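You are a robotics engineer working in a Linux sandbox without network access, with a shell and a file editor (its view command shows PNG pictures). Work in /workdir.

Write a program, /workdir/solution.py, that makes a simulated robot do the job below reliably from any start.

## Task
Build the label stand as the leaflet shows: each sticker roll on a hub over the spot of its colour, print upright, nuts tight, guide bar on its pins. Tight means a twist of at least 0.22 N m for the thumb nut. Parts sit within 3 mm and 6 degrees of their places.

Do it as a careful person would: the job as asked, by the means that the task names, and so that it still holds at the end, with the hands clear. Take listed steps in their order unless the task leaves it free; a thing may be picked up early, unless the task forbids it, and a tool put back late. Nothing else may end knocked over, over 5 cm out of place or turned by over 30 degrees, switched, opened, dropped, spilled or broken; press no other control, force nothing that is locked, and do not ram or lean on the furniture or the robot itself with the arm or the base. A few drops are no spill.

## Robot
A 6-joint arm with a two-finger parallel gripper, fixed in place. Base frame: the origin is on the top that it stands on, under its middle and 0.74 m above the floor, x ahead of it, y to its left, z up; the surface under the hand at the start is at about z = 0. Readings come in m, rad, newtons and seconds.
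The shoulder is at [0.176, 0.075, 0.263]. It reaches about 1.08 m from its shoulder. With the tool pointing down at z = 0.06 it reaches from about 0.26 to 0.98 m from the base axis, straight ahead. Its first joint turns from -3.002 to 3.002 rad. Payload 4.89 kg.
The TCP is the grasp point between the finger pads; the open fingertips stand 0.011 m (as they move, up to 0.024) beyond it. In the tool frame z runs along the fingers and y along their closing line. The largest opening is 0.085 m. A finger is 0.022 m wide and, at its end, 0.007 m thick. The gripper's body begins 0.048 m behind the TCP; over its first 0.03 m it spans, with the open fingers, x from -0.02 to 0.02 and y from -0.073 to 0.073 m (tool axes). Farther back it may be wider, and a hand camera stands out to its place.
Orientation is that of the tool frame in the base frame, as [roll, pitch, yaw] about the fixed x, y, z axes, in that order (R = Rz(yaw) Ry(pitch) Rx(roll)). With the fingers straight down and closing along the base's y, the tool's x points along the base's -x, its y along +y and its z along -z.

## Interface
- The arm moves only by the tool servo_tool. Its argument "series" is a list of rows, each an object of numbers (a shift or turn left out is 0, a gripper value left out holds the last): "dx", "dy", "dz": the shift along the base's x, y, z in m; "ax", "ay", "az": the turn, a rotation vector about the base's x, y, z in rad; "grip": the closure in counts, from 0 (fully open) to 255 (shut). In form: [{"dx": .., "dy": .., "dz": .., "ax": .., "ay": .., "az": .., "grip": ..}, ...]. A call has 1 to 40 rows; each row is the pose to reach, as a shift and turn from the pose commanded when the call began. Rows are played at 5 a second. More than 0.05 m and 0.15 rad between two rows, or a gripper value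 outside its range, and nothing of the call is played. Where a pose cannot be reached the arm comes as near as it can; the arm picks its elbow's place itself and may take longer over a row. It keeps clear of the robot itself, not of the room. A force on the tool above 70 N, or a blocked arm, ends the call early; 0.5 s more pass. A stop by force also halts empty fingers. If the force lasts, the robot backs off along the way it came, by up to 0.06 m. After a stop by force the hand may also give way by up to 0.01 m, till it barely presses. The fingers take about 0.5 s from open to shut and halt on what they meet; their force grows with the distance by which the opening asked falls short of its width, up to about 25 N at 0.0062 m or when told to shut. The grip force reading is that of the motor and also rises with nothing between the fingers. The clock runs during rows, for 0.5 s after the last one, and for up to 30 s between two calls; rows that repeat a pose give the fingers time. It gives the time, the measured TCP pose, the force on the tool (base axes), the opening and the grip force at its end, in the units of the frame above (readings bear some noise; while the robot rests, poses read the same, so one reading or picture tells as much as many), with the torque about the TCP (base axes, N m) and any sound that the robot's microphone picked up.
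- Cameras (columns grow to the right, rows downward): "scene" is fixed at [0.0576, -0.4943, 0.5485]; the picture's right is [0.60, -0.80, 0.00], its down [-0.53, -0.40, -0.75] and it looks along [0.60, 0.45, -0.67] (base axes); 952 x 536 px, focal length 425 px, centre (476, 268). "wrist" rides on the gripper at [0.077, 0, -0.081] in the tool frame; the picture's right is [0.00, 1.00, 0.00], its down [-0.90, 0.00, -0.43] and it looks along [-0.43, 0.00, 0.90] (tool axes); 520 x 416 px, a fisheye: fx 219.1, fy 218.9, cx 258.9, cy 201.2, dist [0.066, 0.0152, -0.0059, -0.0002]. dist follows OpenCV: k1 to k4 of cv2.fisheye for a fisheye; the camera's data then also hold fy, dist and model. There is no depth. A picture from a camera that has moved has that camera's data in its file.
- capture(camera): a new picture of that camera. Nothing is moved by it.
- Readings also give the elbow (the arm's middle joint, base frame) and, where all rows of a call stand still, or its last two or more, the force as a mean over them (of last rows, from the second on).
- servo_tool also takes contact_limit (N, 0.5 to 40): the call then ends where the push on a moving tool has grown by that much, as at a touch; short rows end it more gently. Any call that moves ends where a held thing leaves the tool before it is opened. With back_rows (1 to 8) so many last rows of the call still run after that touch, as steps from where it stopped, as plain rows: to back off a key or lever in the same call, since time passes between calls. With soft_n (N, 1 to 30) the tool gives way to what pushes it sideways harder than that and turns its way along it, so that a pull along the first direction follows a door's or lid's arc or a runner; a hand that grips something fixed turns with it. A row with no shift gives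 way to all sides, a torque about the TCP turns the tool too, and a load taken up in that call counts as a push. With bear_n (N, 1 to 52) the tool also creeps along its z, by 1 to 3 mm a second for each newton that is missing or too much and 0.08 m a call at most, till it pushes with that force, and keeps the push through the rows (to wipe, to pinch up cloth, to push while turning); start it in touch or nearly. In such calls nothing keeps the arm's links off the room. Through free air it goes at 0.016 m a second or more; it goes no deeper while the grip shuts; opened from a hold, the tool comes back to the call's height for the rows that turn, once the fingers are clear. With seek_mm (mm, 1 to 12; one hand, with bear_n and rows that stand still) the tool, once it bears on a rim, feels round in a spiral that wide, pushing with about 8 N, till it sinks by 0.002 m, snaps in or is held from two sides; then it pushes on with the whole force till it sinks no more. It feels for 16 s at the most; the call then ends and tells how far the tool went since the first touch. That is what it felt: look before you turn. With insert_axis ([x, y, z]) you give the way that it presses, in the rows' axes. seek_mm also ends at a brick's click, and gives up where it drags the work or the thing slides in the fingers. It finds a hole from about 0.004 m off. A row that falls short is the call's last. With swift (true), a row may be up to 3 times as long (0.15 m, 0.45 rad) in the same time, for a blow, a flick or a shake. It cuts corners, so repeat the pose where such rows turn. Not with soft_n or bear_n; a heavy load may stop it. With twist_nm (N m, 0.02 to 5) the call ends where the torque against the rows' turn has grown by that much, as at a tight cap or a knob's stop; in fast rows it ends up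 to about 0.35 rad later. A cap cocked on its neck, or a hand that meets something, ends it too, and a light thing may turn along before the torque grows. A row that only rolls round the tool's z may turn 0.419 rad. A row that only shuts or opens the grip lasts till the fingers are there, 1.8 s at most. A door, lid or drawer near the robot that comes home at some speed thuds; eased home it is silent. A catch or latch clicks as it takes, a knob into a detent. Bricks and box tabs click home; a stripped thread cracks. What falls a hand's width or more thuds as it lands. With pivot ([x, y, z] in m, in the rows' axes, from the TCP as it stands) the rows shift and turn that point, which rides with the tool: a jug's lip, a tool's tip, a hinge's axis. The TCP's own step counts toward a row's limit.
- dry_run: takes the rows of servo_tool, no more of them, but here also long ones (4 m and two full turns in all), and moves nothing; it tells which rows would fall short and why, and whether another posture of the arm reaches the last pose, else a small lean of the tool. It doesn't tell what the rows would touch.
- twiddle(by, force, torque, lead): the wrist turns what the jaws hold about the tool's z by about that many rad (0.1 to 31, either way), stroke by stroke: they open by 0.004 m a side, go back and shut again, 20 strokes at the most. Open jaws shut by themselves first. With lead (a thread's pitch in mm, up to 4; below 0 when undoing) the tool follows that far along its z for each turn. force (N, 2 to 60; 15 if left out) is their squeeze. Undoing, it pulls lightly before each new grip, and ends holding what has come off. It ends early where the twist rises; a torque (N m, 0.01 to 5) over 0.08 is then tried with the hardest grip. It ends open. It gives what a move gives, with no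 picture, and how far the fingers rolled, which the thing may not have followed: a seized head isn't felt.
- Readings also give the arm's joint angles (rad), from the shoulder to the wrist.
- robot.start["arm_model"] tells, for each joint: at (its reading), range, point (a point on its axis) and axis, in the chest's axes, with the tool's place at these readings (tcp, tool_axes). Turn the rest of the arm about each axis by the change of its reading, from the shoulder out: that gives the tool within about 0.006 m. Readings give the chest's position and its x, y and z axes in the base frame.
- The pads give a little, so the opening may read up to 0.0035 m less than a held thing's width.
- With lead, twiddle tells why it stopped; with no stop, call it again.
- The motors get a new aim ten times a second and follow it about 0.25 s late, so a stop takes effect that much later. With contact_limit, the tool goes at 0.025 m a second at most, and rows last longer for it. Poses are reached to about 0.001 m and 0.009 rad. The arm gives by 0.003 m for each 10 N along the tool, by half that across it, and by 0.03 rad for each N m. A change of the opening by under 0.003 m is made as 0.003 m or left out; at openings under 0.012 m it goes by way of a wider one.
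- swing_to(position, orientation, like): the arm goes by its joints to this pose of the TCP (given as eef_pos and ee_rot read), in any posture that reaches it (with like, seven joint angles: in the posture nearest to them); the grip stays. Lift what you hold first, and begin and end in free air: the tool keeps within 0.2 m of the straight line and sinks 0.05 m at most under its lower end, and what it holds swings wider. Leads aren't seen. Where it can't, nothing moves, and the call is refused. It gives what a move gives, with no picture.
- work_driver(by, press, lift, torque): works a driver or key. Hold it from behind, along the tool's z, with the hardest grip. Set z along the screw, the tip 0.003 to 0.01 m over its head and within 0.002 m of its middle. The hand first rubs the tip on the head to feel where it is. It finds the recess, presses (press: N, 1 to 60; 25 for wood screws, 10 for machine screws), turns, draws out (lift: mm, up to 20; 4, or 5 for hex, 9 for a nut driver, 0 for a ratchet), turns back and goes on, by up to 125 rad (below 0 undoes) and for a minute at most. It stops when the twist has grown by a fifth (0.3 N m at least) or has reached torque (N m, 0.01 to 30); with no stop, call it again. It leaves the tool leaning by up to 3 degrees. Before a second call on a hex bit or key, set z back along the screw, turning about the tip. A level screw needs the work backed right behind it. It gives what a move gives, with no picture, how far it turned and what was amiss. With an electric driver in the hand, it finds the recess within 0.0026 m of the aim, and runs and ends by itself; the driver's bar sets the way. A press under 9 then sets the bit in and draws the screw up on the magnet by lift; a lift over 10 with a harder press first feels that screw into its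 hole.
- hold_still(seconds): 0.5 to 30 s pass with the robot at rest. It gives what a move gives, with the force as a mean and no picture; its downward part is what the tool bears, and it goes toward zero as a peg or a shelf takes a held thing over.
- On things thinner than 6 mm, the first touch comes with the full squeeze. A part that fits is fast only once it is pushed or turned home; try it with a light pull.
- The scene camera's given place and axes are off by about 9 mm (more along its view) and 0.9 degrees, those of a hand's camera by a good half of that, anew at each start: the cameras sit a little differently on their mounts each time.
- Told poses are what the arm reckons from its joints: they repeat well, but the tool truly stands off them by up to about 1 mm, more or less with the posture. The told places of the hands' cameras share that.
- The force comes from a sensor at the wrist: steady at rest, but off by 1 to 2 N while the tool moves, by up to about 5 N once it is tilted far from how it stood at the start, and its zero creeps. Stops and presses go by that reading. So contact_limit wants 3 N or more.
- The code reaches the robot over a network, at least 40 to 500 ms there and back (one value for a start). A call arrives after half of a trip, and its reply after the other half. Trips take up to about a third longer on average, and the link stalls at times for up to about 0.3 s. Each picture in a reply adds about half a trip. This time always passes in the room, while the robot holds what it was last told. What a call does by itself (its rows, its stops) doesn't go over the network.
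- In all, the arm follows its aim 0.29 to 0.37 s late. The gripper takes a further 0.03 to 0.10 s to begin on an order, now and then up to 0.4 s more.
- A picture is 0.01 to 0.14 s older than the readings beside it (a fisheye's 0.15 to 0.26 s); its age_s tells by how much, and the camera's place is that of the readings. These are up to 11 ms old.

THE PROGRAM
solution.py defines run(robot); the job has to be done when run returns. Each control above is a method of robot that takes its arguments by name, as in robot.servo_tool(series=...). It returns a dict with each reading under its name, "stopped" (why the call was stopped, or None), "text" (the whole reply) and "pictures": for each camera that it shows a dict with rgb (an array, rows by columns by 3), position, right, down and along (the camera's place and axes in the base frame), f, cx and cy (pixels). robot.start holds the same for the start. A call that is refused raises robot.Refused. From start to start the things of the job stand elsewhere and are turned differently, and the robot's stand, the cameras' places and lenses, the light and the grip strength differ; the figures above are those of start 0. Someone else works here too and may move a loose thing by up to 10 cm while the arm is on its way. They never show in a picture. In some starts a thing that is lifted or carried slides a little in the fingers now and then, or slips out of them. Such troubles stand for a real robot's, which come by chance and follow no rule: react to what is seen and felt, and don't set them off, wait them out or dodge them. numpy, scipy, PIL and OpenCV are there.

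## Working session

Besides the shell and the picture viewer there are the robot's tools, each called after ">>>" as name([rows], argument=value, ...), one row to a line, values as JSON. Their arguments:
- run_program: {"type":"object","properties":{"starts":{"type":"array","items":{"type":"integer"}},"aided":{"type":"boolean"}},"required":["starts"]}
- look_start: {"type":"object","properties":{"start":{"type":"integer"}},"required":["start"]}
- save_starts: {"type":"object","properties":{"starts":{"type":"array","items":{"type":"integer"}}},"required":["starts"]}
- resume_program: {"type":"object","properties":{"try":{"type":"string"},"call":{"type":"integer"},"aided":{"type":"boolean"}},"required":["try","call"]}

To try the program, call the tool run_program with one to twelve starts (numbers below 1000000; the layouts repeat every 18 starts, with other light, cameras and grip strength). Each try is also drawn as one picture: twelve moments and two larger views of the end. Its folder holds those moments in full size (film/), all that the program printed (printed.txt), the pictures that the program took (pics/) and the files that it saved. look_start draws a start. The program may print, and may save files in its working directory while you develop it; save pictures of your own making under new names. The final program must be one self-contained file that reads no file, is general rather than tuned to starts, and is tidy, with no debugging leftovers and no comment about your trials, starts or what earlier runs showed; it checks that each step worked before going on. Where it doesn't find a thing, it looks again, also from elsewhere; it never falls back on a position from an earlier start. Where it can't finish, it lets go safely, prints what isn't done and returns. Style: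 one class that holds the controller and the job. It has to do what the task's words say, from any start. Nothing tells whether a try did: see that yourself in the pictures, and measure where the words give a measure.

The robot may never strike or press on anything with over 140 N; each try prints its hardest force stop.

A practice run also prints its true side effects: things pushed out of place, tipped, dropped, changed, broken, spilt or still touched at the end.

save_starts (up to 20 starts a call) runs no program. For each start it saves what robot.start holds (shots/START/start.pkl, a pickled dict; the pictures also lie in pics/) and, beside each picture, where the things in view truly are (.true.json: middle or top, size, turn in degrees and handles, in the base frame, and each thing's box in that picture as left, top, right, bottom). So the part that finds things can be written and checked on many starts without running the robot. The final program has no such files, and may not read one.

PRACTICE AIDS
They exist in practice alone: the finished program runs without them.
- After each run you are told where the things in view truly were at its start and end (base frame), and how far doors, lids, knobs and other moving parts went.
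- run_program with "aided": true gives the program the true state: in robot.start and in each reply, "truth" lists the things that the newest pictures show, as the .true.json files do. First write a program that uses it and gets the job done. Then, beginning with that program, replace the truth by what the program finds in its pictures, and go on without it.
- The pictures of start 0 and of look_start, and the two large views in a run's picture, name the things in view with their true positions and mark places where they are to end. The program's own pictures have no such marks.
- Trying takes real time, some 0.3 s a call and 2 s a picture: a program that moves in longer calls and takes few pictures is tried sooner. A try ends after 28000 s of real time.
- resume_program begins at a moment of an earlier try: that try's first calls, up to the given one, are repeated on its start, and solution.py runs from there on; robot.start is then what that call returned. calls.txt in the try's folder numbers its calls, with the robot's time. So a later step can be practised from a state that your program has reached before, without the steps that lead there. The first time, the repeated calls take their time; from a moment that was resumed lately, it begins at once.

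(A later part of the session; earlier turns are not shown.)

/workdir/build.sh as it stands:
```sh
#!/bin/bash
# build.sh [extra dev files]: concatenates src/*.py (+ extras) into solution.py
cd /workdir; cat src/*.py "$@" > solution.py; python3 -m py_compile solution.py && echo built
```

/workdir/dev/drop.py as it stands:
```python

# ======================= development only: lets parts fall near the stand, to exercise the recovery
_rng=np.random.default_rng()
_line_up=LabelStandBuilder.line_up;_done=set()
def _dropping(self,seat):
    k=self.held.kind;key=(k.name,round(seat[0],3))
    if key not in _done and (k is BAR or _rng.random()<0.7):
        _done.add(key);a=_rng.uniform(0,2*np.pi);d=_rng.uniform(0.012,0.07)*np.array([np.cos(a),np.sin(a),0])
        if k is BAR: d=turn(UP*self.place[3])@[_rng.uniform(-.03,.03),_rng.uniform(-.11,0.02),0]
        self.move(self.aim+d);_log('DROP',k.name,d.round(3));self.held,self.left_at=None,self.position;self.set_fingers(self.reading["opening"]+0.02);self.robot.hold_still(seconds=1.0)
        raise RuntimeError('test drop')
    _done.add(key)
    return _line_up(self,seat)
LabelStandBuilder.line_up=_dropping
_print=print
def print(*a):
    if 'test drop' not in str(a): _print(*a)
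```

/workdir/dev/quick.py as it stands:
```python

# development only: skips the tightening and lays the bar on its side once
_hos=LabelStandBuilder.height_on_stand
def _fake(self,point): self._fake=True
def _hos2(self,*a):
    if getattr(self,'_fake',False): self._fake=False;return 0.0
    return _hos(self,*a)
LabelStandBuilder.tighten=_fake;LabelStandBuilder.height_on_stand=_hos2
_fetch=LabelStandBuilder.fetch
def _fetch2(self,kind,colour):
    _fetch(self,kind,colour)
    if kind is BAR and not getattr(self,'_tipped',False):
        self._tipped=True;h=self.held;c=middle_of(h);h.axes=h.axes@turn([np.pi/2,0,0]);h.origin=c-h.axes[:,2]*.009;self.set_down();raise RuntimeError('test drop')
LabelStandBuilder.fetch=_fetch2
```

View /workdir/runs/019_start7/film.png

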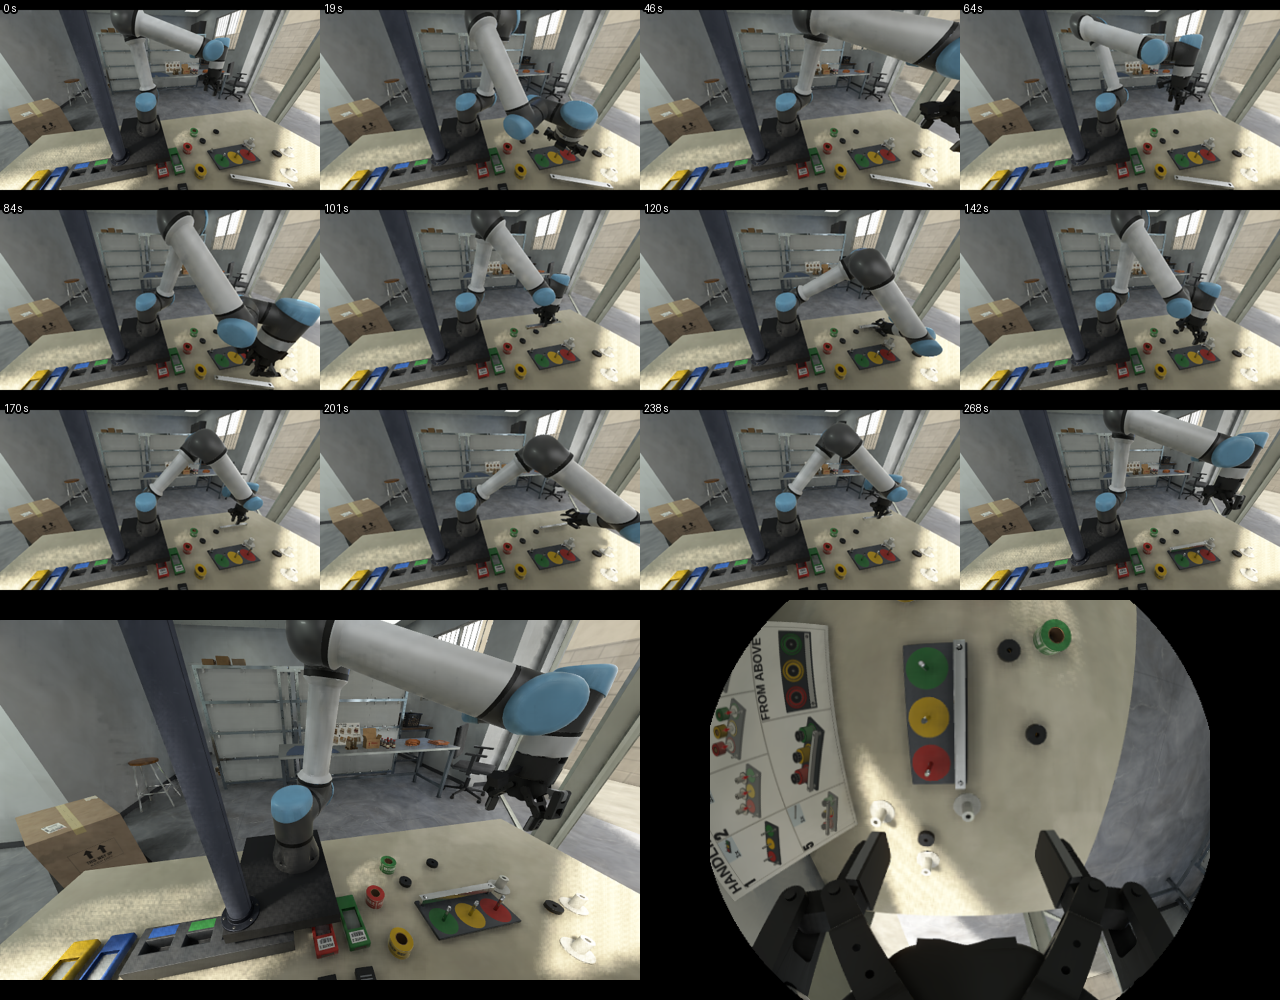

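```bash
cd /workdir && cat runs/019_start7/printed.txt; ls runs/019_start7/film runs/019_start7/pics | head -40; cat dev/story.py
```

```text
Step for the guide bar: test drop.
Step for the guide bar: the guide bar slipped out of the fingers.
The label stand is built.
runs/019_start7/film:
00_0s.png
01_19s.png
02_46s.png
03_64s.png
04_84s.png
05_101s.png
06_120s.png
07_142s.png
08_170s.png
09_201s.png
10_238s.png
11_268s.png

runs/019_start7/pics:
000_scene.json
000_scene.png
000_wrist.json
000_wrist.png
002_wrist.json
002_wrist.png
005_wrist.json
005_wrist.png
007_wrist.json
007_wrist.png
010_wrist.json
010_wrist.png
012_wrist.json
012_wrist.png
015_wrist.json
015_wrist.png
020_wrist.json
020_wrist.png
022_wrist.json
022_wrist.png
025_wrist.json
025_wrist.png
027_wrist.json
027_wrist.png
031_wrist.json
import sys,re,glob
for d in sorted(glob.glob('/workdir/runs/'+sys.argv[1])):
    out=[];last=None
    for n,l in enumerate(open(d+'/log.txt')):
        if 'capture pic' in l: pic=l.split('pic')[1].strip()
        if l.startswith('DROP'): out.append(f'\n  L{n} DROP '+l.split()[1])
        elif l.startswith('!! fit') and 'test drop' not in l: out.append(f'\n  L{n} !'+l[7:].strip()[:60])
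        elif l.startswith('!! set_down'): out.append('!sd:'+l[12:].strip()[:30])
        elif l.startswith('= search'):
            m=re.search(r'o\[(.*?)\] z\[(.*?)\] s([\d.]+)',l)
            import math
            out.append(f'[p{pic} z{float(m[1].split()[2]):.0f} t{math.degrees(math.acos(max(-1,min(1,float(m[2].split()[2]))))):.0f} s{m[3]}]' if m else f'[p{pic} none]')
        elif l.startswith(('> nudge','> set_down','> roll_bar','> survey')): out.append(l.split()[1])
        elif 'out of reach' in l: out.append(f'OOR(L{n})')
        elif 'seek_mm' in l: out.append('seek')
    print(d.split('/')[-1],' '.join(out)[:int(sys.argv[2]) if len(sys.argv)>2 else 1500])
```

```bash
cd /workdir && ./build.sh dev/trace.py dev/drop.py dev/quick.py
```

```text
built
```

>>> run_program(starts=[6,7,9,14], aided=true)

```text
start 6: the program ran to its end; ended at 2534 s after 967 calls; force stops 0; side effects: stickers yellow on the floor; picture: runs/020_start6/film.png
truly, at the start (base frame, m): roll hub middle [0.715, -0.209, 0.023], turned 122.0 degrees; sticker roll middle [0.481, -0.011, 0.02], turned 170.0 degrees; roll hub middle [0.723, -0.328, 0.023], turned 92.0 degrees; sticker roll middle [0.292, -0.287, 0.02], turned 48.0 degrees; roll hub middle [0.842, -0.28, 0.023], turned -87.0 degrees; sticker roll middle [0.353, -0.09, 0.02], turned 74.0 degrees; guide bar middle [0.55, -0.381, 0.009], turned 173.0 degrees; thumb nut middle [0.821, -0.094, 0.009], turned 32.0 degrees; thumb nut middle [0.336, -0.38, 0.009], turned -27.0 degrees; thumb nut middle [0.447, -0.153, 0.009], turned 29.0 degrees; battery pack middle [0.185, -0.375, 0.011], turned 176.0 degrees; battery pack middle [0.1, -0.375, 0.011], turned 179.0 degrees; leaflet middle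 [0.532, -0.536, 0.133], turned 175.0 degrees; leaflet middle [-0.15, -0.564, 0.133], turned -180.0 degrees; handheld scanner middle [0.195, -0.235, 0.011], turned -179.0 degrees; handheld scanner middle [0.11, -0.235, 0.011], turned -178.0 degrees
truly, at the end (base frame, m): roll hub middle [0.446, -0.284, 0.036], turned 24.0 degrees; sticker roll middle [0.481, -0.011, 0.02], turned 170.0 degrees; roll hub middle [0.529, -0.284, 0.036], turned 131.0 degrees; sticker roll middle [1.743, 0.607, -0.713], turned 15.0 degrees; roll hub middle [0.616, -0.284, 0.036], turned -92.0 degrees; sticker roll middle [0.444, -0.284, 0.037], turned 141.0 degrees; guide bar middle [0.55, -0.381, 0.009], turned 173.0 degrees; thumb nut middle [0.821, -0.094, 0.009], turned 32.0 degrees; thumb nut middle [0.336, -0.38, 0.009], turned -27.0 degrees; thumb nut middle [0.447, -0.153, 0.009], turned 29.0 degrees; label stand base middle [0.53, -0.27, 0.037], turned -180.0 degrees
While setting a part down, the roll slipped out of the fingers.
Step for the roll: no loose roll is to be seen.
Step for the roll: no loose roll is to be seen.
Step for the roll: no loose roll is to be seen.
Step for the roll: no loose roll is to be seen.
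Step for the roll: no loose roll is to be seen.
Not done: roll, roll, nut, nut, nut, guide bar

start 7: the program ran to its end; ended at 1871 s after 945 calls; force stops 0; side effects: none; picture: runs/020_start7/film.png
truly, at the start (base frame, m): roll hub middle [0.726, -0.353, 0.023], turned 129.0 degrees; sticker roll middle [0.285, -0.136, 0.02], turned 166.0 degrees; roll hub middle [0.866, -0.262, 0.023], turned 97.0 degrees; sticker roll middle [0.294, -0.267, 0.02], turned -173.0 degrees; roll hub middle [0.713, -0.165, 0.023], turned 99.0 degrees; sticker roll middle [0.386, -0.024, 0.02], turned -11.0 degrees; guide bar middle [0.548, -0.351, 0.009], turned 161.0 degrees; thumb nut middle [0.792, -0.258, 0.009], turned 8.0 degrees; thumb nut middle [0.559, -0.039, 0.009], turned -76.0 degrees; thumb nut middle [0.414, -0.096, 0.009], turned -103.0 degrees; label stand base middle [0.53, -0.22, 0.037], turned -180.0 degrees
truly, at the end (base frame, m): roll hub middle [0.53, -0.233, 0.036], turned 134.0 degrees; sticker roll middle [0.616, -0.233, 0.037], turned 75.0 degrees; roll hub middle [0.615, -0.233, 0.036], turned -125.0 degrees; sticker roll middle [0.529, -0.232, 0.037], turned -104.0 degrees; roll hub middle [0.444, -0.234, 0.036], turned 171.0 degrees; sticker roll middle [0.445, -0.233, 0.037], turned 52.0 degrees; guide bar middle [0.53, -0.18, 0.036], turned 180.0 degrees; thumb nut middle [0.615, -0.234, 0.075], turned 0.0 degrees; thumb nut middle [0.53, -0.234, 0.075], turned -31.0 degrees; thumb nut middle [0.445, -0.233, 0.075], turned -169.0 degrees; label stand base middle [0.53, -0.22, 0.037], turned 180.0 degrees; leaflet middle [0.548, -0.516, 0.133], turned 180.0 degrees
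While setting a part down, the hub slipped out of the fingers.
Step for the roll: the roll slipped out of the fingers.
While setting a part down, the nut slipped out of the fingers.
Step for the nut: the nut could not be stood up.
The label stand is built.

start 9: the program ran to its end; ended at 2853 s after 1244 calls; force stops 0; side effects: none; picture: runs/020_start9/film.png
truly, at the start (base frame, m): roll hub middle [0.532, -0.415, 0.023], turned -142.0 degrees; sticker roll middle [0.323, -0.244, 0.02], turned 65.0 degrees; roll hub middle [0.601, 0.004, 0.023], turned 162.0 degrees; sticker roll middle [0.497, -0.101, 0.02], turned 169.0 degrees; roll hub middle [0.817, -0.335, 0.023], turned -118.0 degrees; sticker roll middle [0.316, -0.158, 0.02], turned -169.0 degrees; guide bar middle [0.349, -0.411, 0.009], turned 179.0 degrees; thumb nut middle [0.377, 0.005, 0.009], turned -101.0 degrees; thumb nut middle [0.593, -0.144, 0.009], turned 118.0 degrees; thumb nut middle [0.396, -0.073, 0.009], turned -7.0 degrees
truly, at the end (base frame, m): roll hub middle [0.529, -0.284, 0.036], turned -118.0 degrees; sticker roll middle [0.615, -0.284, 0.037], turned 65.0 degrees; roll hub middle [0.445, -0.284, 0.036], turned -91.0 degrees; sticker roll middle [0.529, -0.284, 0.037], turned -28.0 degrees; roll hub middle [0.615, -0.284, 0.036], turned -120.0 degrees; sticker roll middle [0.445, -0.284, 0.037], turned -168.0 degrees; guide bar middle [0.349, -0.411, 0.009], turned 179.0 degrees; thumb nut middle [0.445, -0.284, 0.075], turned -78.0 degrees; thumb nut middle [0.53, -0.284, 0.075], turned 63.0 degrees; leaflet middle [0.552, -0.594, 0.133], turned 180.0 degrees; label stand base middle [0.53, -0.27, 0.037], turned 180.0 degrees
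While setting a part down, the roll slipped out of the fingers.
Step for the nut: the nut slipped out of the fingers.
Step for the nut: the nut slipped out of the fingers.
Step for the nut: the nut slipped out of the fingers.
Step for the nut: no loose nut is to be seen.
Step for the nut: a move was stopped: stopped in row 8: the arm was blocked (forearm on something outside); the commanded pose is now the measured one.
Step for the nut: a move was stopped: stopped in row 7: the arm was blocked (forearm on something outside); the commanded pose is now the measured one.
Step for the nut: a move was stopped: stopped in row 7: the arm was blocked (forearm on something outside); the commanded pose is now the measured one.
Step for the nut: the nut could not be stood up.
Step for the nut: the nut could not be stood up.
Not done: nut, guide bar

start 14: the program ran to its end; ended at 1848 s after 928 calls; force stops 0; side effects: none; picture: runs/020_start14/film.png
truly, at the start (base frame, m): roll hub middle [0.784, -0.221, 0.023], turned -91.0 degrees; sticker roll middle [0.312, -0.123, 0.02], turned -167.0 degrees; roll hub middle [0.638, -0.045, 0.023], turned 45.0 degrees; sticker roll middle [0.263, -0.326, 0.02], turned 55.0 degrees; roll hub middle [0.81, -0.331, 0.023], turned 49.0 degrees; sticker roll middle [0.392, 0.021, 0.02], turned -173.0 degrees; guide bar middle [0.539, -0.344, 0.009], turned 21.0 degrees; thumb nut middle [0.556, -0.078, 0.009], turned 67.0 degrees; thumb nut middle [0.388, -0.069, 0.009], turned 151.0 degrees; thumb nut middle [0.272, -0.201, 0.009], turned 133.0 degrees; label stand base middle [0.53, -0.22, 0.037], turned -180.0 degrees
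truly, at the end (base frame, m): roll hub middle [0.53, -0.234, 0.036], turned 3.0 degrees; sticker roll middle [0.615, -0.234, 0.037], turned 93.0 degrees; roll hub middle [0.444, -0.234, 0.036], turned 22.0 degrees; sticker roll middle [0.529, -0.233, 0.037], turned -4.0 degrees; roll hub middle [0.614, -0.234, 0.036], turned 50.0 degrees; sticker roll middle [0.445, -0.234, 0.037], turned -176.0 degrees; guide bar middle [0.529, -0.18, 0.036], turned 180.0 degrees; thumb nut middle [0.615, -0.234, 0.075], turned 99.0 degrees; thumb nut middle [0.445, -0.234, 0.075], turned 153.0 degrees; thumb nut middle [0.53, -0.234, 0.075], turned -147.0 degrees; label stand base middle [0.53, -0.22, 0.037], turned 180.0 degrees; leaflet middle [0.533, -0.518, 0.133], turned 179.0 degrees
Step for the nut: the nut could not be lined up.
Step for the nut: no loose nut is to be seen.
The label stand is built.
```

```bash
cd /workdir && python3 dev/story.py '020_*' 2500
```

```text
020_start14 
  L54 DROP hub [p20 z26 t112 s0.64] set_down [p26 z-1 t0 s0.77] 
  L176 DROP hub [p44 z27 t111 s0.74] set_down [p50 z-1 t0 s0.73] 
  L339 DROP roll [p75 z37 t177 s0.83] set_down [p81 z25 t90 s0.67] set_down [p87 z-2 t0 s0.80] 
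  L493 DROP roll [p102 z9 t25 s0.88] set_down [p108 z-2 t0 s0.88] 
  L606 DROP roll [p123 z6 t19 s0.75] set_down [p129 z-2 t0 s0.84] 
  L727 DROP nut [p145 z11 t4 s0.64] seek 
  L819 DROP nut [p167 z-2 t4 s0.88] 
  L903 !the nut could not be lined up set_down [p180 z-2 t3 s0.87] survey survey 
  L1002 !no loose nut is to be seen [p207 z16 t89 s0.61] set_down [p213 z-1 t4 s0.88] set_down roll_bar_over [p227 z7 t87 s0.89] set_down roll_bar_over [p233 z-2 t3 s0.92] 
  L1212 DROP guide [p241 z82 t4 s0.95] seek
020_start6 
  L54 DROP hub [p17 z38 t130 s0.83] nudge [p22 z38 t129 s0.79] nudge [p27 z38 t130 s0.85] nudge [p32 z37 t129 s0.80] set_down [p38 z0 t0 s0.75] 
  L258 DROP hub [p56 z41 t112 s0.79] nudge [p61 z28 t95 s0.65] set_down [p67 z-0 t0 s0.81] 
  L407 DROP hub [p82 z7 t15 s0.80] set_down [p88 z-1 t0 s0.81] 
  L521 DROP roll [p103 z9 t21 s0.78] nudge [p108 z-1 t0 s0.75] 
  L631 DROP roll [p123 z44 t98 s0.63] set_down !sd:the roll slipped out of the fi [p159 none] survey survey 
  L792 !no loose roll is to be seen [p203 none] survey survey 
  L922 !no loose roll is to be seen [p247 none] survey survey 
  L1052 !no loose roll is to be seen [p291 none] survey survey 
  L1182 !no loose roll is to be seen [p335 none] survey survey 
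  L1312 !no loose roll is to be seen
020_start7 
  L54 DROP hub [p20 z28 t114 s0.66] nudge [p25 z27 t113 s0.68] set_down [p31 z-0 t0 s0.81] seek 
  L248 DROP hub [p53 z9 t18 s0.85] set_down !sd:the hub slipped out of the fin [p59 z0 t0 s0.78] 
  L360 DROP roll [p74 z6 t18 s0.78] set_down [p80 z-2 t0 s0.78] 
  L466 !the roll slipped out of the fingers [p94 z-2 t0 s0.87] 
  L550 DROP roll [p109 z26 t89 s0.70] set_down [p115 z-1 t0 s0.81] 
  L663 DROP nut [p133 z-2 t0 s0.87] 
  L752 DROP nut [p148 z18 t90 s0.62] nudge [p153 z18 t88 s0.69] nudge [p158 z18 t91 s0.70] nudge [p163 z18 t88 s0.67] nudge [p168 z18 t89 s0.75] nudge [p173 z18 t89 s0.69] set_down !sd:the nut slipped out of the fin 
  L957 !the nut could not be stood up [p192 z-1 t4 s0.88] set_down roll_bar_over [p213 z7 t89 s0.92] set_down roll_bar_over [p219 z-0 t0 s0.93] 
  L1183 DROP guide [p227 z9 t90 s0.68] nudge [p232 z-1 t0 s0.91]
020_start9 
  L55 DROP hub [p17 z41 t112 s0.74] set_down [p23 z-1 t0 s0.79] 
  L168 DROP hub [p41 z37 t130 s0.79] set_down [p47 z-1 t0 s0.81] 
  L286 DROP hub [p62 z8 t19 s0.85] set_down [p68 z-0 t0 s0.80] 
  L438 DROP roll [p93 z28 t91 s0.69] set_down !sd:the roll slipped out of the fi [p99 z-1 t0 s0.84] 
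  L588 !the nut slipped out of the fingers [p120 z-1 t0 s0.89] 
  L627 DROP nut [p128 z-1 t0 s0.80] 
  L707 !the nut slipped out of the fingers [p146 z17 t180 s0.99] set_down [p155 z-1 t3 s0.88] 
  L793 DROP nut [p166 z17 t180 s1.06] set_down [p172 z54 t90 s0.71] set_down [p181 z17 t180 s1.00] set_down [p187 z55 t89 s0.74] set_down [p193 z17 t180 s1.02] 
  L975 !the nut slipped out of the fingers [p219 z18 t91 s0.71] set_down [p225 z-0 t0 s0.87] seek survey survey 
  L1144 !no loose nut is to be seen [p256 z79 t152 s0.59] 
  L1190 !a move was stopped: stopped in row 8: the arm was blocked (f [p260 z77 t152 s0.60] 
  L1216 !a move was stopped: stopped in row 7: the arm was blocked (f [p264 z78 t154 s0.61] 
  L1242 !a move was stopped: stopped in row 7: the arm was blocked (f [p292 z52 t106 s0.76] nudge [p297 z47 t108 s0.67] nudge [p302 z53 t108 s0.73] nudge [p307 z58 t106 s0.77] nudge [p312 z60 t106 s0.80] nudge [p317 z57 t106 s0.81] nudge 
  L1483 !the nut could not be stood up [p323 z57 t106 s0.82] nudge [p328 z51 t107 s0.80] nudge [p333 z55 t106 s0.76] nudge [p338 z52 t107 s0.77] nudge [p343 z51 t107 s0.77] nudge [p348 z51 t107 s0.80] nudge 
  L1668 !the nut could not be stood up
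```

```bash
cd /workdir && sed -n 631,680p runs/020_start6/log.txt | cut -c1-230; echo ======; sed -n 438,480p runs/020_start9/log.txt | cut -c1-230
```

```text
  #466 t1009.6 servo  [ 556.6 -284.7  139.1] [15.4 25.8  0.4] F [0.9, -1.3, 0.0] op 0.0539  
DROP roll [ 0.027 -0.001  0.   ]
  #467 t1011.1 servo  [ 556.5 -284.7  139.1] [15.4 25.8  0.4] F [0.9, -1.4, 0.8] op 0.0738  
  #468 t1012.9 hold_ {'seconds': 1.0} [ 556.5 -284.7  139.1] [15.4 25.8  0.4] F [1.0, -1.4, 0.7] op 0.0738  
!! fit test drop
  #469 t1014.4 servo  [ 556.5 -284.7  139.1] [15.4 25.8  0.4] F [1.0, -1.4, 0.6] op 0.0847  
> fit roll 1
  #470 t1016.6 servo  [ 530.7 -284.2  139.9] [15.2  0.1  0.1] F [1.6, 0.1, -0.6] op 0.0847  
  #471 t1018.1 servo  [ 530.8 -284.1  135.1] [15.2  0.2  0.1] F [1.2, -0.2, 0.6] op 0.0847  
  #472 t1019.4 servo  [ 530.8 -284.1  135.2] [15.2  0.2  0.1] F [1.2, 0.0, 0.3] op 0.0847  
  #473 capture pic120
= follow_stand True [ 529.91 -284.3    -0.12] -0.07
= height_on_stand None 
  #474 t1021.2 servo  [ 530.8 -284.1  135.2] [15.2  0.2  0.1] F [1.3, -0.1, 0.5] op 0.0847  
> retrieve roll yellow
> look_from_three_sides [ 0.5566 -0.2847  0.1391]
  #475 t1023.5 servo  [ 530.8 -284.1  309.9] [15.2  0.2  0.1] F [1.5, 0.4, -1.0] op 0.0847  
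  #476 t1026.0 servo  [ 457.7 -228.3  310.1] [-29.4   0.    0.3] F [2.0, -0.4, -0.5] op 0.0847  
  #477 capture pic121
  #478 t1029.0 servo  [ 718.  -216.4  309.2] [-29.4   0.1   0.3] F [1.1, 0.0, -0.3] op 0.0847  
  #479 capture pic122
  #480 t1032.2 servo  [ 578.9 -459.9  309.7] [-29.9   0.2   0.1] F [1.2, 0.2, -0.7] op 0.0847  
  #481 capture pic123
= search [roll yellow o[ 548.7 -281.5   44. ] z[ 0.99  -0.025 -0.138] s0.63, [, , ]]  TRUE [('roll', [0.568, -0.282, 0.042], 99), (' bar', [0.55, -0.381, 0.009], 0)]
> hover_over roll yellow o[ 548.7 -281.5   44. ] z[ 0.99  -0.025 -0.138] s0.63
  #482 t1043.2 servo  [ 586.4 -302.1  309.7] [-164.   -15.3    0.1] F [2.1, -0.9, 0.0] op 0.0847  
  #483 t1045.0 servo  [ 588.  -282.1  310. ] [178.6 -17.1   0.2] F [1.9, -0.8, 0.6] op 0.0847  
  #484 t1047.2 servo  [ 587.6 -281.9  135. ] [178.6 -17.1   0.1] F [1.3, -1.1, 0.6] op 0.0847  
  #485 capture pic124
> grip roll yellow o[ 548.8 -281.5   44.2] z[ 0.99  -0.026 -0.138] s0.66
  #486 t1049.1 servo  [ 587.7 -281.9  135.2] [178.6 -17.1   0.1] F [1.3, -1.2, 0.7] op 0.0679  
  #487 t1050.7 servo  [ 587.7 -281.9  135.2] [178.6 -17.1   0.1] F [1.3, -0.8, 0.7] op 0.0679  
  #488 t1054.1 servo {'contact_limit': 5.0} [ 587.9 -282.    83.7] [178.6 -17.1   0.1] F [1.7, -0.9, 0.8] op 0.0679  
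  #489 capture pic125
  #490 t1056.0 servo  [ 586.9 -282.5   84.1] [178.6 -17.1   0.1] F [2.0, -0.8, 0.8] op 0.0679  
  #491 t1058.8 servo {'contact_limit': 5.0} [ 575.3 -282.7   45.9] [178.6 -17.1   0.1] F [2.0, -0.3, 0.5] op 0.0679  
  #492 t1060.4 servo  [ 575.3 -282.6   46.1] [178.6 -17.1   0.1] F [1.7, -0.8, 0.6] op 0.0522  
  #493 capture pic126
> set_down
  #494 t1062.7 servo  [ 575.3 -282.4  149.1] [178.7 -16.9   0.2] F [1.3, -0.7, -0.4] op 0.0 stopped in row 7: the held thing left the tool; the commanded pose is  
!! set_down the roll slipped out of the fingers
  #495 t1064.7 servo  [ 575.4 -282.4  149. ] [178.6 -17.    0.2] F [1.5, -0.2, -0.3] op 0.0851  
> look_from_three_sides [ 0.5753 -0.2824  0.1491]
  #496 t1067.0 servo  [ 575.5 -282.4  309.9] [178.7 -17.    0.2] F [1.8, -0.2, -0.3] op 0.0851  {'heard': 'thud'}
  #497 t1071.9 servo  [ 486.5 -234.4  310. ] [-45.9  -1.9  -0.2] F [1.4, -0.1, 0.3] op 0.0851  
  #498 t1073.6 servo  [ 474.8 -228.8  309.4] [-28.7  -0.2  -0.2] F [1.5, -0.1, 0.0] op 0.0851  
  #499 capture pic127
  #500 t1076.6 servo  [ 735.2 -211.3  309.7] [-28.7  -0.1   0. ] F [0.4, 0.4, -0.4] op 0.0851  
  #501 capture pic128
  #502 t1079.8 servo  [ 600.5 -457.1  310.2] [-28.7  -0.1   0. ] F [1.6, 0.7, 0.1] op 0.0851  
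======
  #310 t614.9 servo  [ 588.4 -281.7  137.1] [-164.9    0.2   -0.3] F [0.6, -0.7, -1.0] op 0.054  
DROP roll [0.058 0.002 0.   ]
  #311 t616.3 servo  [ 588.3 -281.7  137.1] [-164.9    0.2   -0.3] F [0.6, -0.6, -0.5] op 0.074  
  #312 t617.9 hold_ {'seconds': 1.0} [ 588.3 -281.7  137.1] [-164.9    0.2   -0.3] F [0.5, -0.7, -0.5] op 0.074  
!! fit test drop
  #313 t619.3 servo  [ 588.3 -281.7  137.1] [-164.9    0.2   -0.3] F [0.6, -0.9, -0.3] op 0.0847  
> fit roll 1
  #314 t621.1 servo  [ 530.4 -283.7  137.1] [-164.9    0.3   -0.3] F [0.7, -0.7, -0.8] op 0.0847  
  #315 t622.5 servo  [ 530.8 -283.8  134.9] [-164.9    0.3   -0.3] F [0.6, -0.6, -0.2] op 0.0847  
  #316 t623.7 servo  [ 530.8 -283.8  134.9] [-164.9    0.2   -0.3] F [0.5, -0.8, -0.4] op 0.0847  
  #317 capture pic87
= follow_stand True [ 530.   -283.82   -0.06] -0.02
= height_on_stand None 
  #318 t625.2 servo  [ 530.8 -283.8  134.9] [-164.9    0.3   -0.3] F [0.5, -0.9, -0.4] op 0.0847  
> retrieve roll yellow
> look_from_three_sides [ 0.5884 -0.2817  0.1371]
  #319 t627.4 servo  [ 530.6 -284.   309.8] [-164.9    0.3   -0.3] F [1.0, -0.3, -0.6] op 0.0847  
  #320 t632.2 servo  [ 488.3 -229.   310. ] [-28.2  -0.1  -0.3] F [-0.2, -0.9, -0.7] op 0.0847  
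  #321 capture pic88
  #322 t635.0 servo  [ 748.4 -209.1  309.6] [-28.3   0.   -0.3] F [1.3, -0.4, 0.1] op 0.0847  
  #323 capture pic89
  #324 t638.0 servo  [ 616.4 -456.3  309.8] [-28.3  -0.1  -0.2] F [1.3, -0.3, -0.8] op 0.0847  
  #325 capture pic90
> look_from_three_sides [ 0.5813 -0.1762  0.0268]
  #326 t651.7 servo  [ 473.9 -140.6  310.2] [-19.    0.   -0.3] F [0.5, -0.5, -0.9] op 0.0847  
  #327 capture pic91
  #328 t654.5 servo  [727.  -78.4 310. ] [-19.    0.   -0.3] F [0.3, -0.5, -0.8] op 0.0847  
  #329 capture pic92
  #330 t657.3 servo  [ 636.9 -344.3  309.8] [-19.    0.   -0.2] F [1.2, -0.4, -0.8] op 0.0847  
  #331 capture pic93
= search [roll yellow o[ 600.2 -178.4   28.3] z[-0.994  0.108 -0.019] s0.69, [, , ]]  TRUE [('roll', [0.581, -0.177, 0.027], 90), (' nut', [0.593, -0.135, 0.009], 0)]
> hover_over roll yellow o[ 600.2 -178.4   28.3] z[-0.994  0.108 -0.019] s0.69
  #332 t667.4 servo  [ 561.1 -174.1  310.3] [ -6.4 -17.    0.1] F [0.8, -0.3, -0.9] op 0.0847  
  #333 t669.6 servo  [ 561.3 -174.5  134.8] [ -6.5 -17.    0.1] F [1.3, -0.9, -0.8] op 0.0847  
  #334 capture pic94
> grip roll yellow o[ 600.4 -178.9   27.7] z[-0.993  0.122 -0.003] s0.74
  #335 t671.3 servo  [ 561.3 -174.5  134.9] [ -6.5 -17.    0.1] F [1.2, -0.8, -0.7] op 0.0681  
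  #336 t672.7 servo  [ 561.3 -174.5  134.9] [ -6.5 -17.    0.1] F [1.4, -0.8, -0.8] op 0.0681  
  #337 t676.7 servo {'contact_limit': 5.0} [ 561.4 -174.9   71.4] [ -6.5 -17.    0.1] F [0.6, -0.3, 0.4] op 0.0681  
  #338 capture pic95
  #339 t678.4 servo  [ 561.4 -174.8   71.4] [ -6.5 -17.    0.1] F [0.5, -0.4, 0.4] op 0.0681  
  #340 t681.6 servo {'contact_limit': 5.0} [ 573.  -175.5   35.7] [ -6.4 -17.    0.3] F [0.4, -1.3, 1.1] op 0.0681 stopped in row 10: the force on the tool changed by as much as was ask 
  #341 t683.7 servo  [ 572.8 -175.5   35.4] [ -6.3 -16.9  -0.2] F [0.9, -0.1, 0.0] op 0.054  
```

```bash
cd /workdir && sed -n 707,860p runs/020_start9/log.txt | grep -v capture | cut -c1-200
```

```text
!! carry_over the nut slipped out of the fingers
!! fit the nut slipped out of the fingers
  #496 t957.0 servo  [ 509.9 -254.7  135. ] [-59.9  -0.3   0.2] F [0.7, 0.3, -0.3] op 0.0  
  #497 t958.8 servo  [ 509.9 -254.7  134.9] [-59.9  -0.3   0.2] F [0.9, 0.2, 0.0] op 0.0851  
> fit nut 1
  #498 t962.4 servo  [ 529.8 -283.3  135.2] [23.4  0.  -0. ] F [0.9, 0.0, -0.8] op 0.0851  
  #499 t963.6 servo  [ 529.8 -283.3  135.2] [23.3  0.  -0. ] F [0.5, 0.0, -0.8] op 0.0851  
= follow_stand True [ 529.6  -283.61   -0.06] -0.15
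= height_on_stand None 
  #501 t965.1 servo  [ 529.8 -283.3  135.2] [23.3  0.  -0. ] F [0.7, 0.0, -0.7] op 0.0851  
> retrieve nut None
> look_from_three_sides [ 0.51   -0.2547  0.1179]
  #502 t967.3 servo  [ 529.6 -283.2  310.8] [23.3  0.  -0. ] F [0.6, 0.1, -0.8] op 0.0851  
  #503 t969.9 servo  [ 410.9 -199.4  309.8] [-29.7  -0.2   0.1] F [0.7, 0.0, 0.3] op 0.0851  
  #505 t972.7 servo  [ 671.6 -186.   310. ] [-29.6   0.   -0.1] F [0.9, 0.3, -0.7] op 0.0851  
  #507 t975.7 servo  [ 533.1 -429.8  310.2] [-29.6   0.    0. ] F [0.0, 0.2, -0.4] op 0.0851  
> look_from_three_sides [ 0.4818 -0.1649  0.0077]
  #509 t991.0 servo  [ 375.9 -123.7  309.7] [-21.6   0.2  -0.1] F [0.8, 0.1, -1.1] op 0.0851  
  #511 t993.8 servo  [632.3 -73.7 309.9] [-21.6   0.3  -0.1] F [0.4, 0.1, -0.2] op 0.0851  
  #513 t996.6 servo  [ 530.  -334.9  310.2] [-21.6   0.3  -0. ] F [0.1, 0.2, -0.2] op 0.0851  
= search [nut  o[ 481.5 -165.1   17.2] z[ 0.008 -0.006 -1.   ] s0.99, [, , ]]  TRUE [(' nut', [0.445, -0.284, 0.075], 0), (' nut', [0.481, -0.166, 0.009], 180)]
> hover_over nut  o[ 481.5 -165.1   17.2] z[ 0.008 -0.006 -1.   ] s0.99
  #515 t1005.2 servo  [ 455.5 -154.9  309.8] [-21.1 -34.3  -0.1] F [2.2, -1.0, -0.5] op 0.0851  
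  #516 t1007.4 servo  [ 454.9 -154.6  135.5] [-21.1 -34.3  -0.1] F [2.2, -0.7, 0.1] op 0.0851  
> grip nut  o[ 481.8 -165.2   17.4] z[-0.024  0.008 -1.   ] s0.85
  #518 t1009.1 servo  [ 455.  -154.6  135.6] [-21.1 -34.3  -0.1] F [2.3, -0.5, 0.2] op 0.0522  
  #519 t1010.5 servo  [ 455.7 -155.   135.3] [-21.1 -34.3  -0.1] F [1.9, -0.6, -0.4] op 0.0522  
  #520 t1015.1 servo {'contact_limit': 5.0} [ 455.7 -154.8   59.4] [-21.1 -34.3  -0.1] F [1.9, -1.1, -0.5] op 0.0522  
  #522 t1016.7 servo  [ 455.6 -154.8   59.5] [-21.1 -34.3  -0.1] F [1.7, -1.1, -0.5] op 0.0522  
  #523 t1019.8 servo {'contact_limit': 5.0} [ 477.  -164.1   26.4] [-21.1 -34.3  -0.1] F [1.3, -1.0, -0.4] op 0.0522  
  #524 t1021.8 servo  [ 476.9 -164.1   26.5] [-21.1 -34.3  -0.1] F [1.3, -0.6, -0.1] op 0.0366  
> set_down
  #526 t1024.3 servo  [ 476.8 -163.6  150.6] [-21.1 -34.3  -0.1] F [1.9, -0.9, -0.4] op 0.0366  
> carry_over [ 0.722  -0.1438 -0.0001]
  #527 t1026.3 servo  [ 529.6 -143.   149.6] [-21.1 -34.3  -0.1] F [0.8, -0.5, -0.2] op 0.0366  
  #528 t1031.1 servo  [ 530.1 -143.8  149.8] [-66.6  60.3  -0.3] F [-2.2, 0.5, -2.2] op 0.0366  
  #529 t1033.9 servo  [ 728.6 -160.9  150.1] [-66.6  60.2  -0.3] F [-2.8, 0.3, -1.8] op 0.0366  
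  #530 t1041.6 servo {'contact_limit': 5.0} [ 728.9 -160.7   20.8] [-66.5  60.2  -0.2] F [-2.0, 1.3, -0.6] op 0.0366 stopped in row 35: the force on the tool changed by as much as was ask 
  #531 t1043.0 servo  [ 729.  -160.7   20.8] [-66.5  60.2  -0.2] F [-1.6, 1.2, -1.9] op 0.0507  
  #532 t1045.6 servo  [ 743.3 -192.9   41.1] [-66.5  60.2  -0.2] F [-2.2, 1.3, -2.6] op 0.0507  
  #533 t1047.6 servo  [ 743.1 -193.   135.2] [-66.5  60.2  -0.3] F [-2.3, 1.3, -1.6] op 0.0507  
  #534 t1049.2 servo  [ 743.1 -193.   135.1] [-66.5  60.2  -0.3] F [-2.6, 1.2, -1.8] op 0.0847  
> look_from_three_sides [ 0.7219 -0.1436  0.0168]
  #535 t1051.4 servo  [ 708.1 -183.5  310.1] [-66.5  60.2  -0.2] F [-2.1, 0.6, -2.3] op 0.0847  
  #536 t1055.6 servo  [ 611.  -120.5  310. ] [-12.1   0.1  -0.1] F [1.1, -0.1, -0.7] op 0.0847  
  #538 t1058.4 servo  [855.6 -29.8 310.1] [-12.1  -0.1  -0. ] F [0.9, 0.0, -0.6] op 0.0847  
  #540 t1061.4 servo  [ 796.7 -304.4  310.4] [-12.1  -0.1  -0. ] F [0.8, 0.4, -1.2] op 0.0847  
> look_from_three_sides [ 0.5978 -0.0973  0.0083]
  #542 t1077.8 servo  [486.  -78.1 309.5] [-10.3   0.1  -0.2] F [0.7, -0.7, -1.0] op 0.0847  
  #544 t1080.6 servo  [727.7  21.2 309.9] [-10.3   0.1  -0.2] F [1.0, -0.1, -0.3] op 0.0847  
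  #546 t1083.6 servo  [ 677.8 -254.6  310.2] [-10.2   0.1   0. ] F [1.0, 0.2, -0.1] op 0.0847  
= search [nut  o[597.4 -97.   -0.6] z[ 0.03  -0.034  0.999] s0.88, [, , ]]  TRUE [(' nut', [0.598, -0.098, 0.009], 0), (' nut', [0.721, -0.144, 0.018], 90)]
> hover_over nut  o[597.4 -97.   -0.6] z[ 0.03  -0.034  0.999] s0.88
  #548 t1091.5 servo  [598.  -97.1 310.3] [-70.8  -0.1  -0. ] F [0.6, 0.2, -1.0] op 0.0847  
  #549 t1093.7 servo  [597.7 -97.2 134.9] [-70.8  -0.1  -0. ] F [0.5, 0.5, -0.1] op 0.0847  
> grip nut  o[597.2 -97.3  -0.5] z[ 0.027 -0.011  1.   ] s0.88
  #551 t1095.3 servo  [597.7 -97.2 135. ] [-70.7  -0.1  -0. ] F [0.6, 0.3, 0.3] op 0.0522  
  #552 t1096.8 servo  [597.7 -97.2 135. ] [-70.7  -0.1  -0. ] F [0.7, 0.4, 0.1] op 0.0522  
  #553 t1101.2 servo {'contact_limit': 5.0} [597.9 -97.4  65.3] [-70.8  -0.1  -0. ] F [0.6, -0.5, -0.6] op 0.0522  
  #555 t1102.8 servo  [597.9 -97.4  65.3] [-70.7  -0.1  -0. ] F [0.6, -0.4, -0.7] op 0.0522  
  #556 t1105.6 servo {'contact_limit': 5.0} [597.8 -97.8  25.3] [-70.8  -0.1  -0. ] F [0.3, 0.5, -0.9] op 0.0522  
  #557 t1107.0 servo  [597.7 -97.7  25.3] [-70.7  -0.1  -0. ] F [0.1, -0.1, -0.7] op 0.0377  
  #559 t1109.2 servo  [597.3 -97.9 117.3] [-70.7   0.   -0. ] F [1.0, -0.1, -0.8] op 0.0377  
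= measure_held None nut  o[ 0.4 -0.  25.8] z[-0.022  0.    -1.   ] s0.00 tilt1.2 TRUE d[ 0.2  0.3 -0.5] tilt0
> carry_over [ 0.5296 -0.2836  0.0659]
  #561 t1112.4 servo  [ 529.  -283.5  117.7] [-70.7  -1.4  -0. ] F [0.7, 0.9, -0.4] op 0.0377  
  #562 t1114.0 servo  [ 563.6 -291.5  116.9] [-70.7  -1.4  -0. ] F [0.7, -0.4, -0.4] op 0.0377  
DROP nut [ 0.034 -0.008  0.   ]
  #563 t1115.4 servo  [ 563.5 -291.6  116.9] [-70.7  -1.4  -0. ] F [0.6, -0.3, -0.1] op 0.0577  
  #564 t1117.0 hold_ {'seconds': 1.0} [ 563.5 -291.6  116.9] [-70.7  -1.4  -0. ] F [0.4, -0.4, -0.3] op 0.0577  
!! fit test drop
  #565 t1118.4 servo  [ 562.9 -292.5  135.3] [-70.7  -1.4  -0. ] F [0.5, 0.7, -0.8] op 0.0577  
  #566 t1119.8 servo  [ 563.1 -291.7  135.2] [-70.7  -1.4  -0. ] F [0.5, 0.2, -1.0] op 0.0851  
> fit nut 1
  #567 t1123.6 servo  [ 530.1 -284.   135. ] [23.6 -0.1  0.2] F [1.3, -0.4, -1.2] op 0.0851  
  #568 t1124.8 servo  [ 530.  -284.   135.1] [23.6 -0.1  0.1] F [1.7, -0.1, -1.1] op 0.0851  
= follow_stand True [ 529.56 -283.77   -0.06] -0.19
= height_on_stand None 
  #570 t1126.3 servo  [ 530.  -284.   135.1] [23.6 -0.1  0.1] F [1.5, -0.3, -1.2] op 0.0851  
> retrieve nut None
> look_from_three_sides [ 0.5636 -0.2915  0.1169]
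  #571 t1128.5 servo  [ 530.1 -284.1  310.3] [23.6 -0.1  0.1] F [0.9, -0.5, -1.0] op 0.0851  
  #572 t1131.1 servo  [ 465.1 -235.3  309.7] [-30.   -0.2   0.1] F [0.8, -0.1, 0.1] op 0.0851  
  #574 t1133.9 servo  [ 725.8 -224.3  309.7] [-30.   0.  -0.] F [0.5, 0.2, -0.2] op 0.0851  
  #576 t1136.9 servo  [ 585.5 -466.9  309.7] [-30.   0.  -0.] F [0.8, 0.8, -1.2] op 0.0851  
> look_from_three_sides [ 0.6237 -0.3638  0.0084]
  #578 t1147.4 servo  [ 528.3 -302.6  310.5] [-32.5   0.1  -0.1] F [0.1, -0.5, -1.4] op 0.0851  
  #580 t1150.2 servo  [ 788.9 -304.8  310.4] [-32.5   0.2  -0.1] F [0.9, 0.1, -1.7] op 0.0851  
  #582 t1152.8 servo  [ 637.6 -484.7  309.8] [-32.5   0.2  -0.1] F [0.4, 0.5, -0.6] op 0.0851  
= search [nut  o[ 623.6 -363.9   16.8] z[-0.003  0.024 -1.   ] s1.06, [, , ]]  TRUE []
> hover_over nut  o[ 623.6 -363.9   16.8] z[-0.003  0.024 -1.   ] s1.06
  #584 t1163.4 servo  [ 647.6 -396.2  309.9] [-159.6  -27.1    0. ] F [1.3, -0.5, 0.4] op 0.0851  
  #585 t1165.6 servo  [ 651.2 -371.1  310.5] [164.3 -34.4  -0.1] F [-0.1, 0.0, -0.8] op 0.0851  
  #586 t1167.8 servo  [ 650.7 -371.2  135. ] [164.4 -34.5  -0.1] F [0.4, 0.0, -0.3] op 0.0851  
> grip nut  o[ 623.4 -364.    17.4] z[ 0.01   0.003 -1.   ] s0.91
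  #588 t1169.5 servo  [ 650.7 -371.2  135. ] [164.4 -34.5  -0.1] F [0.3, 0.0, 0.0] op 0.0525  
  #589 t1171.0 servo  [ 650.7 -371.2  135. ] [164.4 -34.5  -0.1] F [0.6, 0.0, -0.2] op 0.0525  
  #590 t1175.6 servo {'contact_limit': 5.0} [ 650.6 -371.4   59.7] [164.4 -34.5  -0.1] F [0.6, -0.4, -0.7] op 0.0525  
  #592 t1177.2 servo  [ 650.7 -371.5   59.7] [164.4 -34.5  -0.1] F [0.7, -0.6, -0.6] op 0.0525  
  #593 t1180.0 servo {'contact_limit': 5.0} [ 629.  -365.3   26.5] [164.4 -34.5  -0.1] F [0.5, 0.6, -0.7] op 0.0525  
  #594 t1182.1 servo  [ 629.1 -365.3   26.7] [164.4 -34.4  -0.1] F [0.2, 0.8, -0.4] op 0.0366  
> set_down
  #596 t1184.6 servo  [ 628.8 -365.8  150.3] [164.4 -34.4  -0.1] F [0.3, 0.9, -1.5] op 0.0366  
> carry_over [ 0.722  -0.1438 -0.0001]
  #597 t1189.6 servo  [ 699.4 -219.3  150.8] [-108.8   33.9    0.3] F [-1.3, 0.6, -1.8] op 0.0366  
  #598 t1192.2 servo  [ 726.4 -162.   150.2] [-75.6  60.1  -0. ] F [-2.2, 0.5, -2.3] op 0.0366  
  #599 t1197.9 servo {'contact_limit': 5.0} [ 726.6 -162.2   59.9] [-75.5  60.1   0.1] F [-2.9, 1.4, -1.4] op 0.0366 stopped in row 25: the force on the tool changed by as much as was ask 
  #600 t1199.3 servo  [ 726.6 -162.2   59.9] [-75.5  60.    0. ] F [-2.8, 1.4, -2.1] op 0.0507  
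  #601 t1201.9 servo  [ 735.2 -195.8   79.6] [-75.5  60.1   0.1] F [-3.0, 1.3, -2.4] op 0.0507  
  #602 t1203.7 servo  [ 735.2 -196.   135.1] [-75.5  60.    0.1] F [-2.5, 0.8, -2.7] op 0.0507  
  #603 t1205.1 servo  [ 735.2 -196.   135.2] [-75.5  60.1   0.1] F [-2.4, 0.7, -2.6] op 0.0847  
> look_from_three_sides [ 0.7223 -0.1439  0.0541]
  #604 t1207.3 servo  [ 734.9 -195.9  310.4] [-75.5  60.    0.1] F [-2.4, 1.2, -2.8] op 0.0847  
  #605 t1211.7 servo  [ 611.3 -120.7  310. ] [-12.1  -0.1  -0.1] F [0.5, -0.6, -1.5] op 0.0847  
  #607 t1214.5 servo  [856.5 -30.6 310.1] [-12.1   0.   -0.1] F [0.7, -0.2, -0.6] op 0.0847  
  #609 t1217.5 servo  [ 796.7 -304.3  309.8] [-12.1  -0.1  -0.1] F [0.4, 0.6, -0.8] op 0.0847  
= search [nut  o[ 723.5 -151.4   54.2] z[-0.256  0.967  0.006] s0.71, [, , ]]  TRUE [(' nut', [0.721, -0.144, 0.055], 90), (' nut', [0.721, -0.144, 0.018], 90)]
> hover_over nut  o[ 723.5 -151.4   54.2] z[-0.256  0.967  0.006] s0.71
  #611 t1227.5 servo  [ 717.  -127.2  310.1] [-75.1 -17.3   0.3] F [2.1, -0.4, -0.2] op 0.0847  
  #612 t1229.8 servo  [ 716.8 -127.   134.6] [-75.1 -17.1   0.1] F [2.1, -0.3, -0.1] op 0.0847  
```

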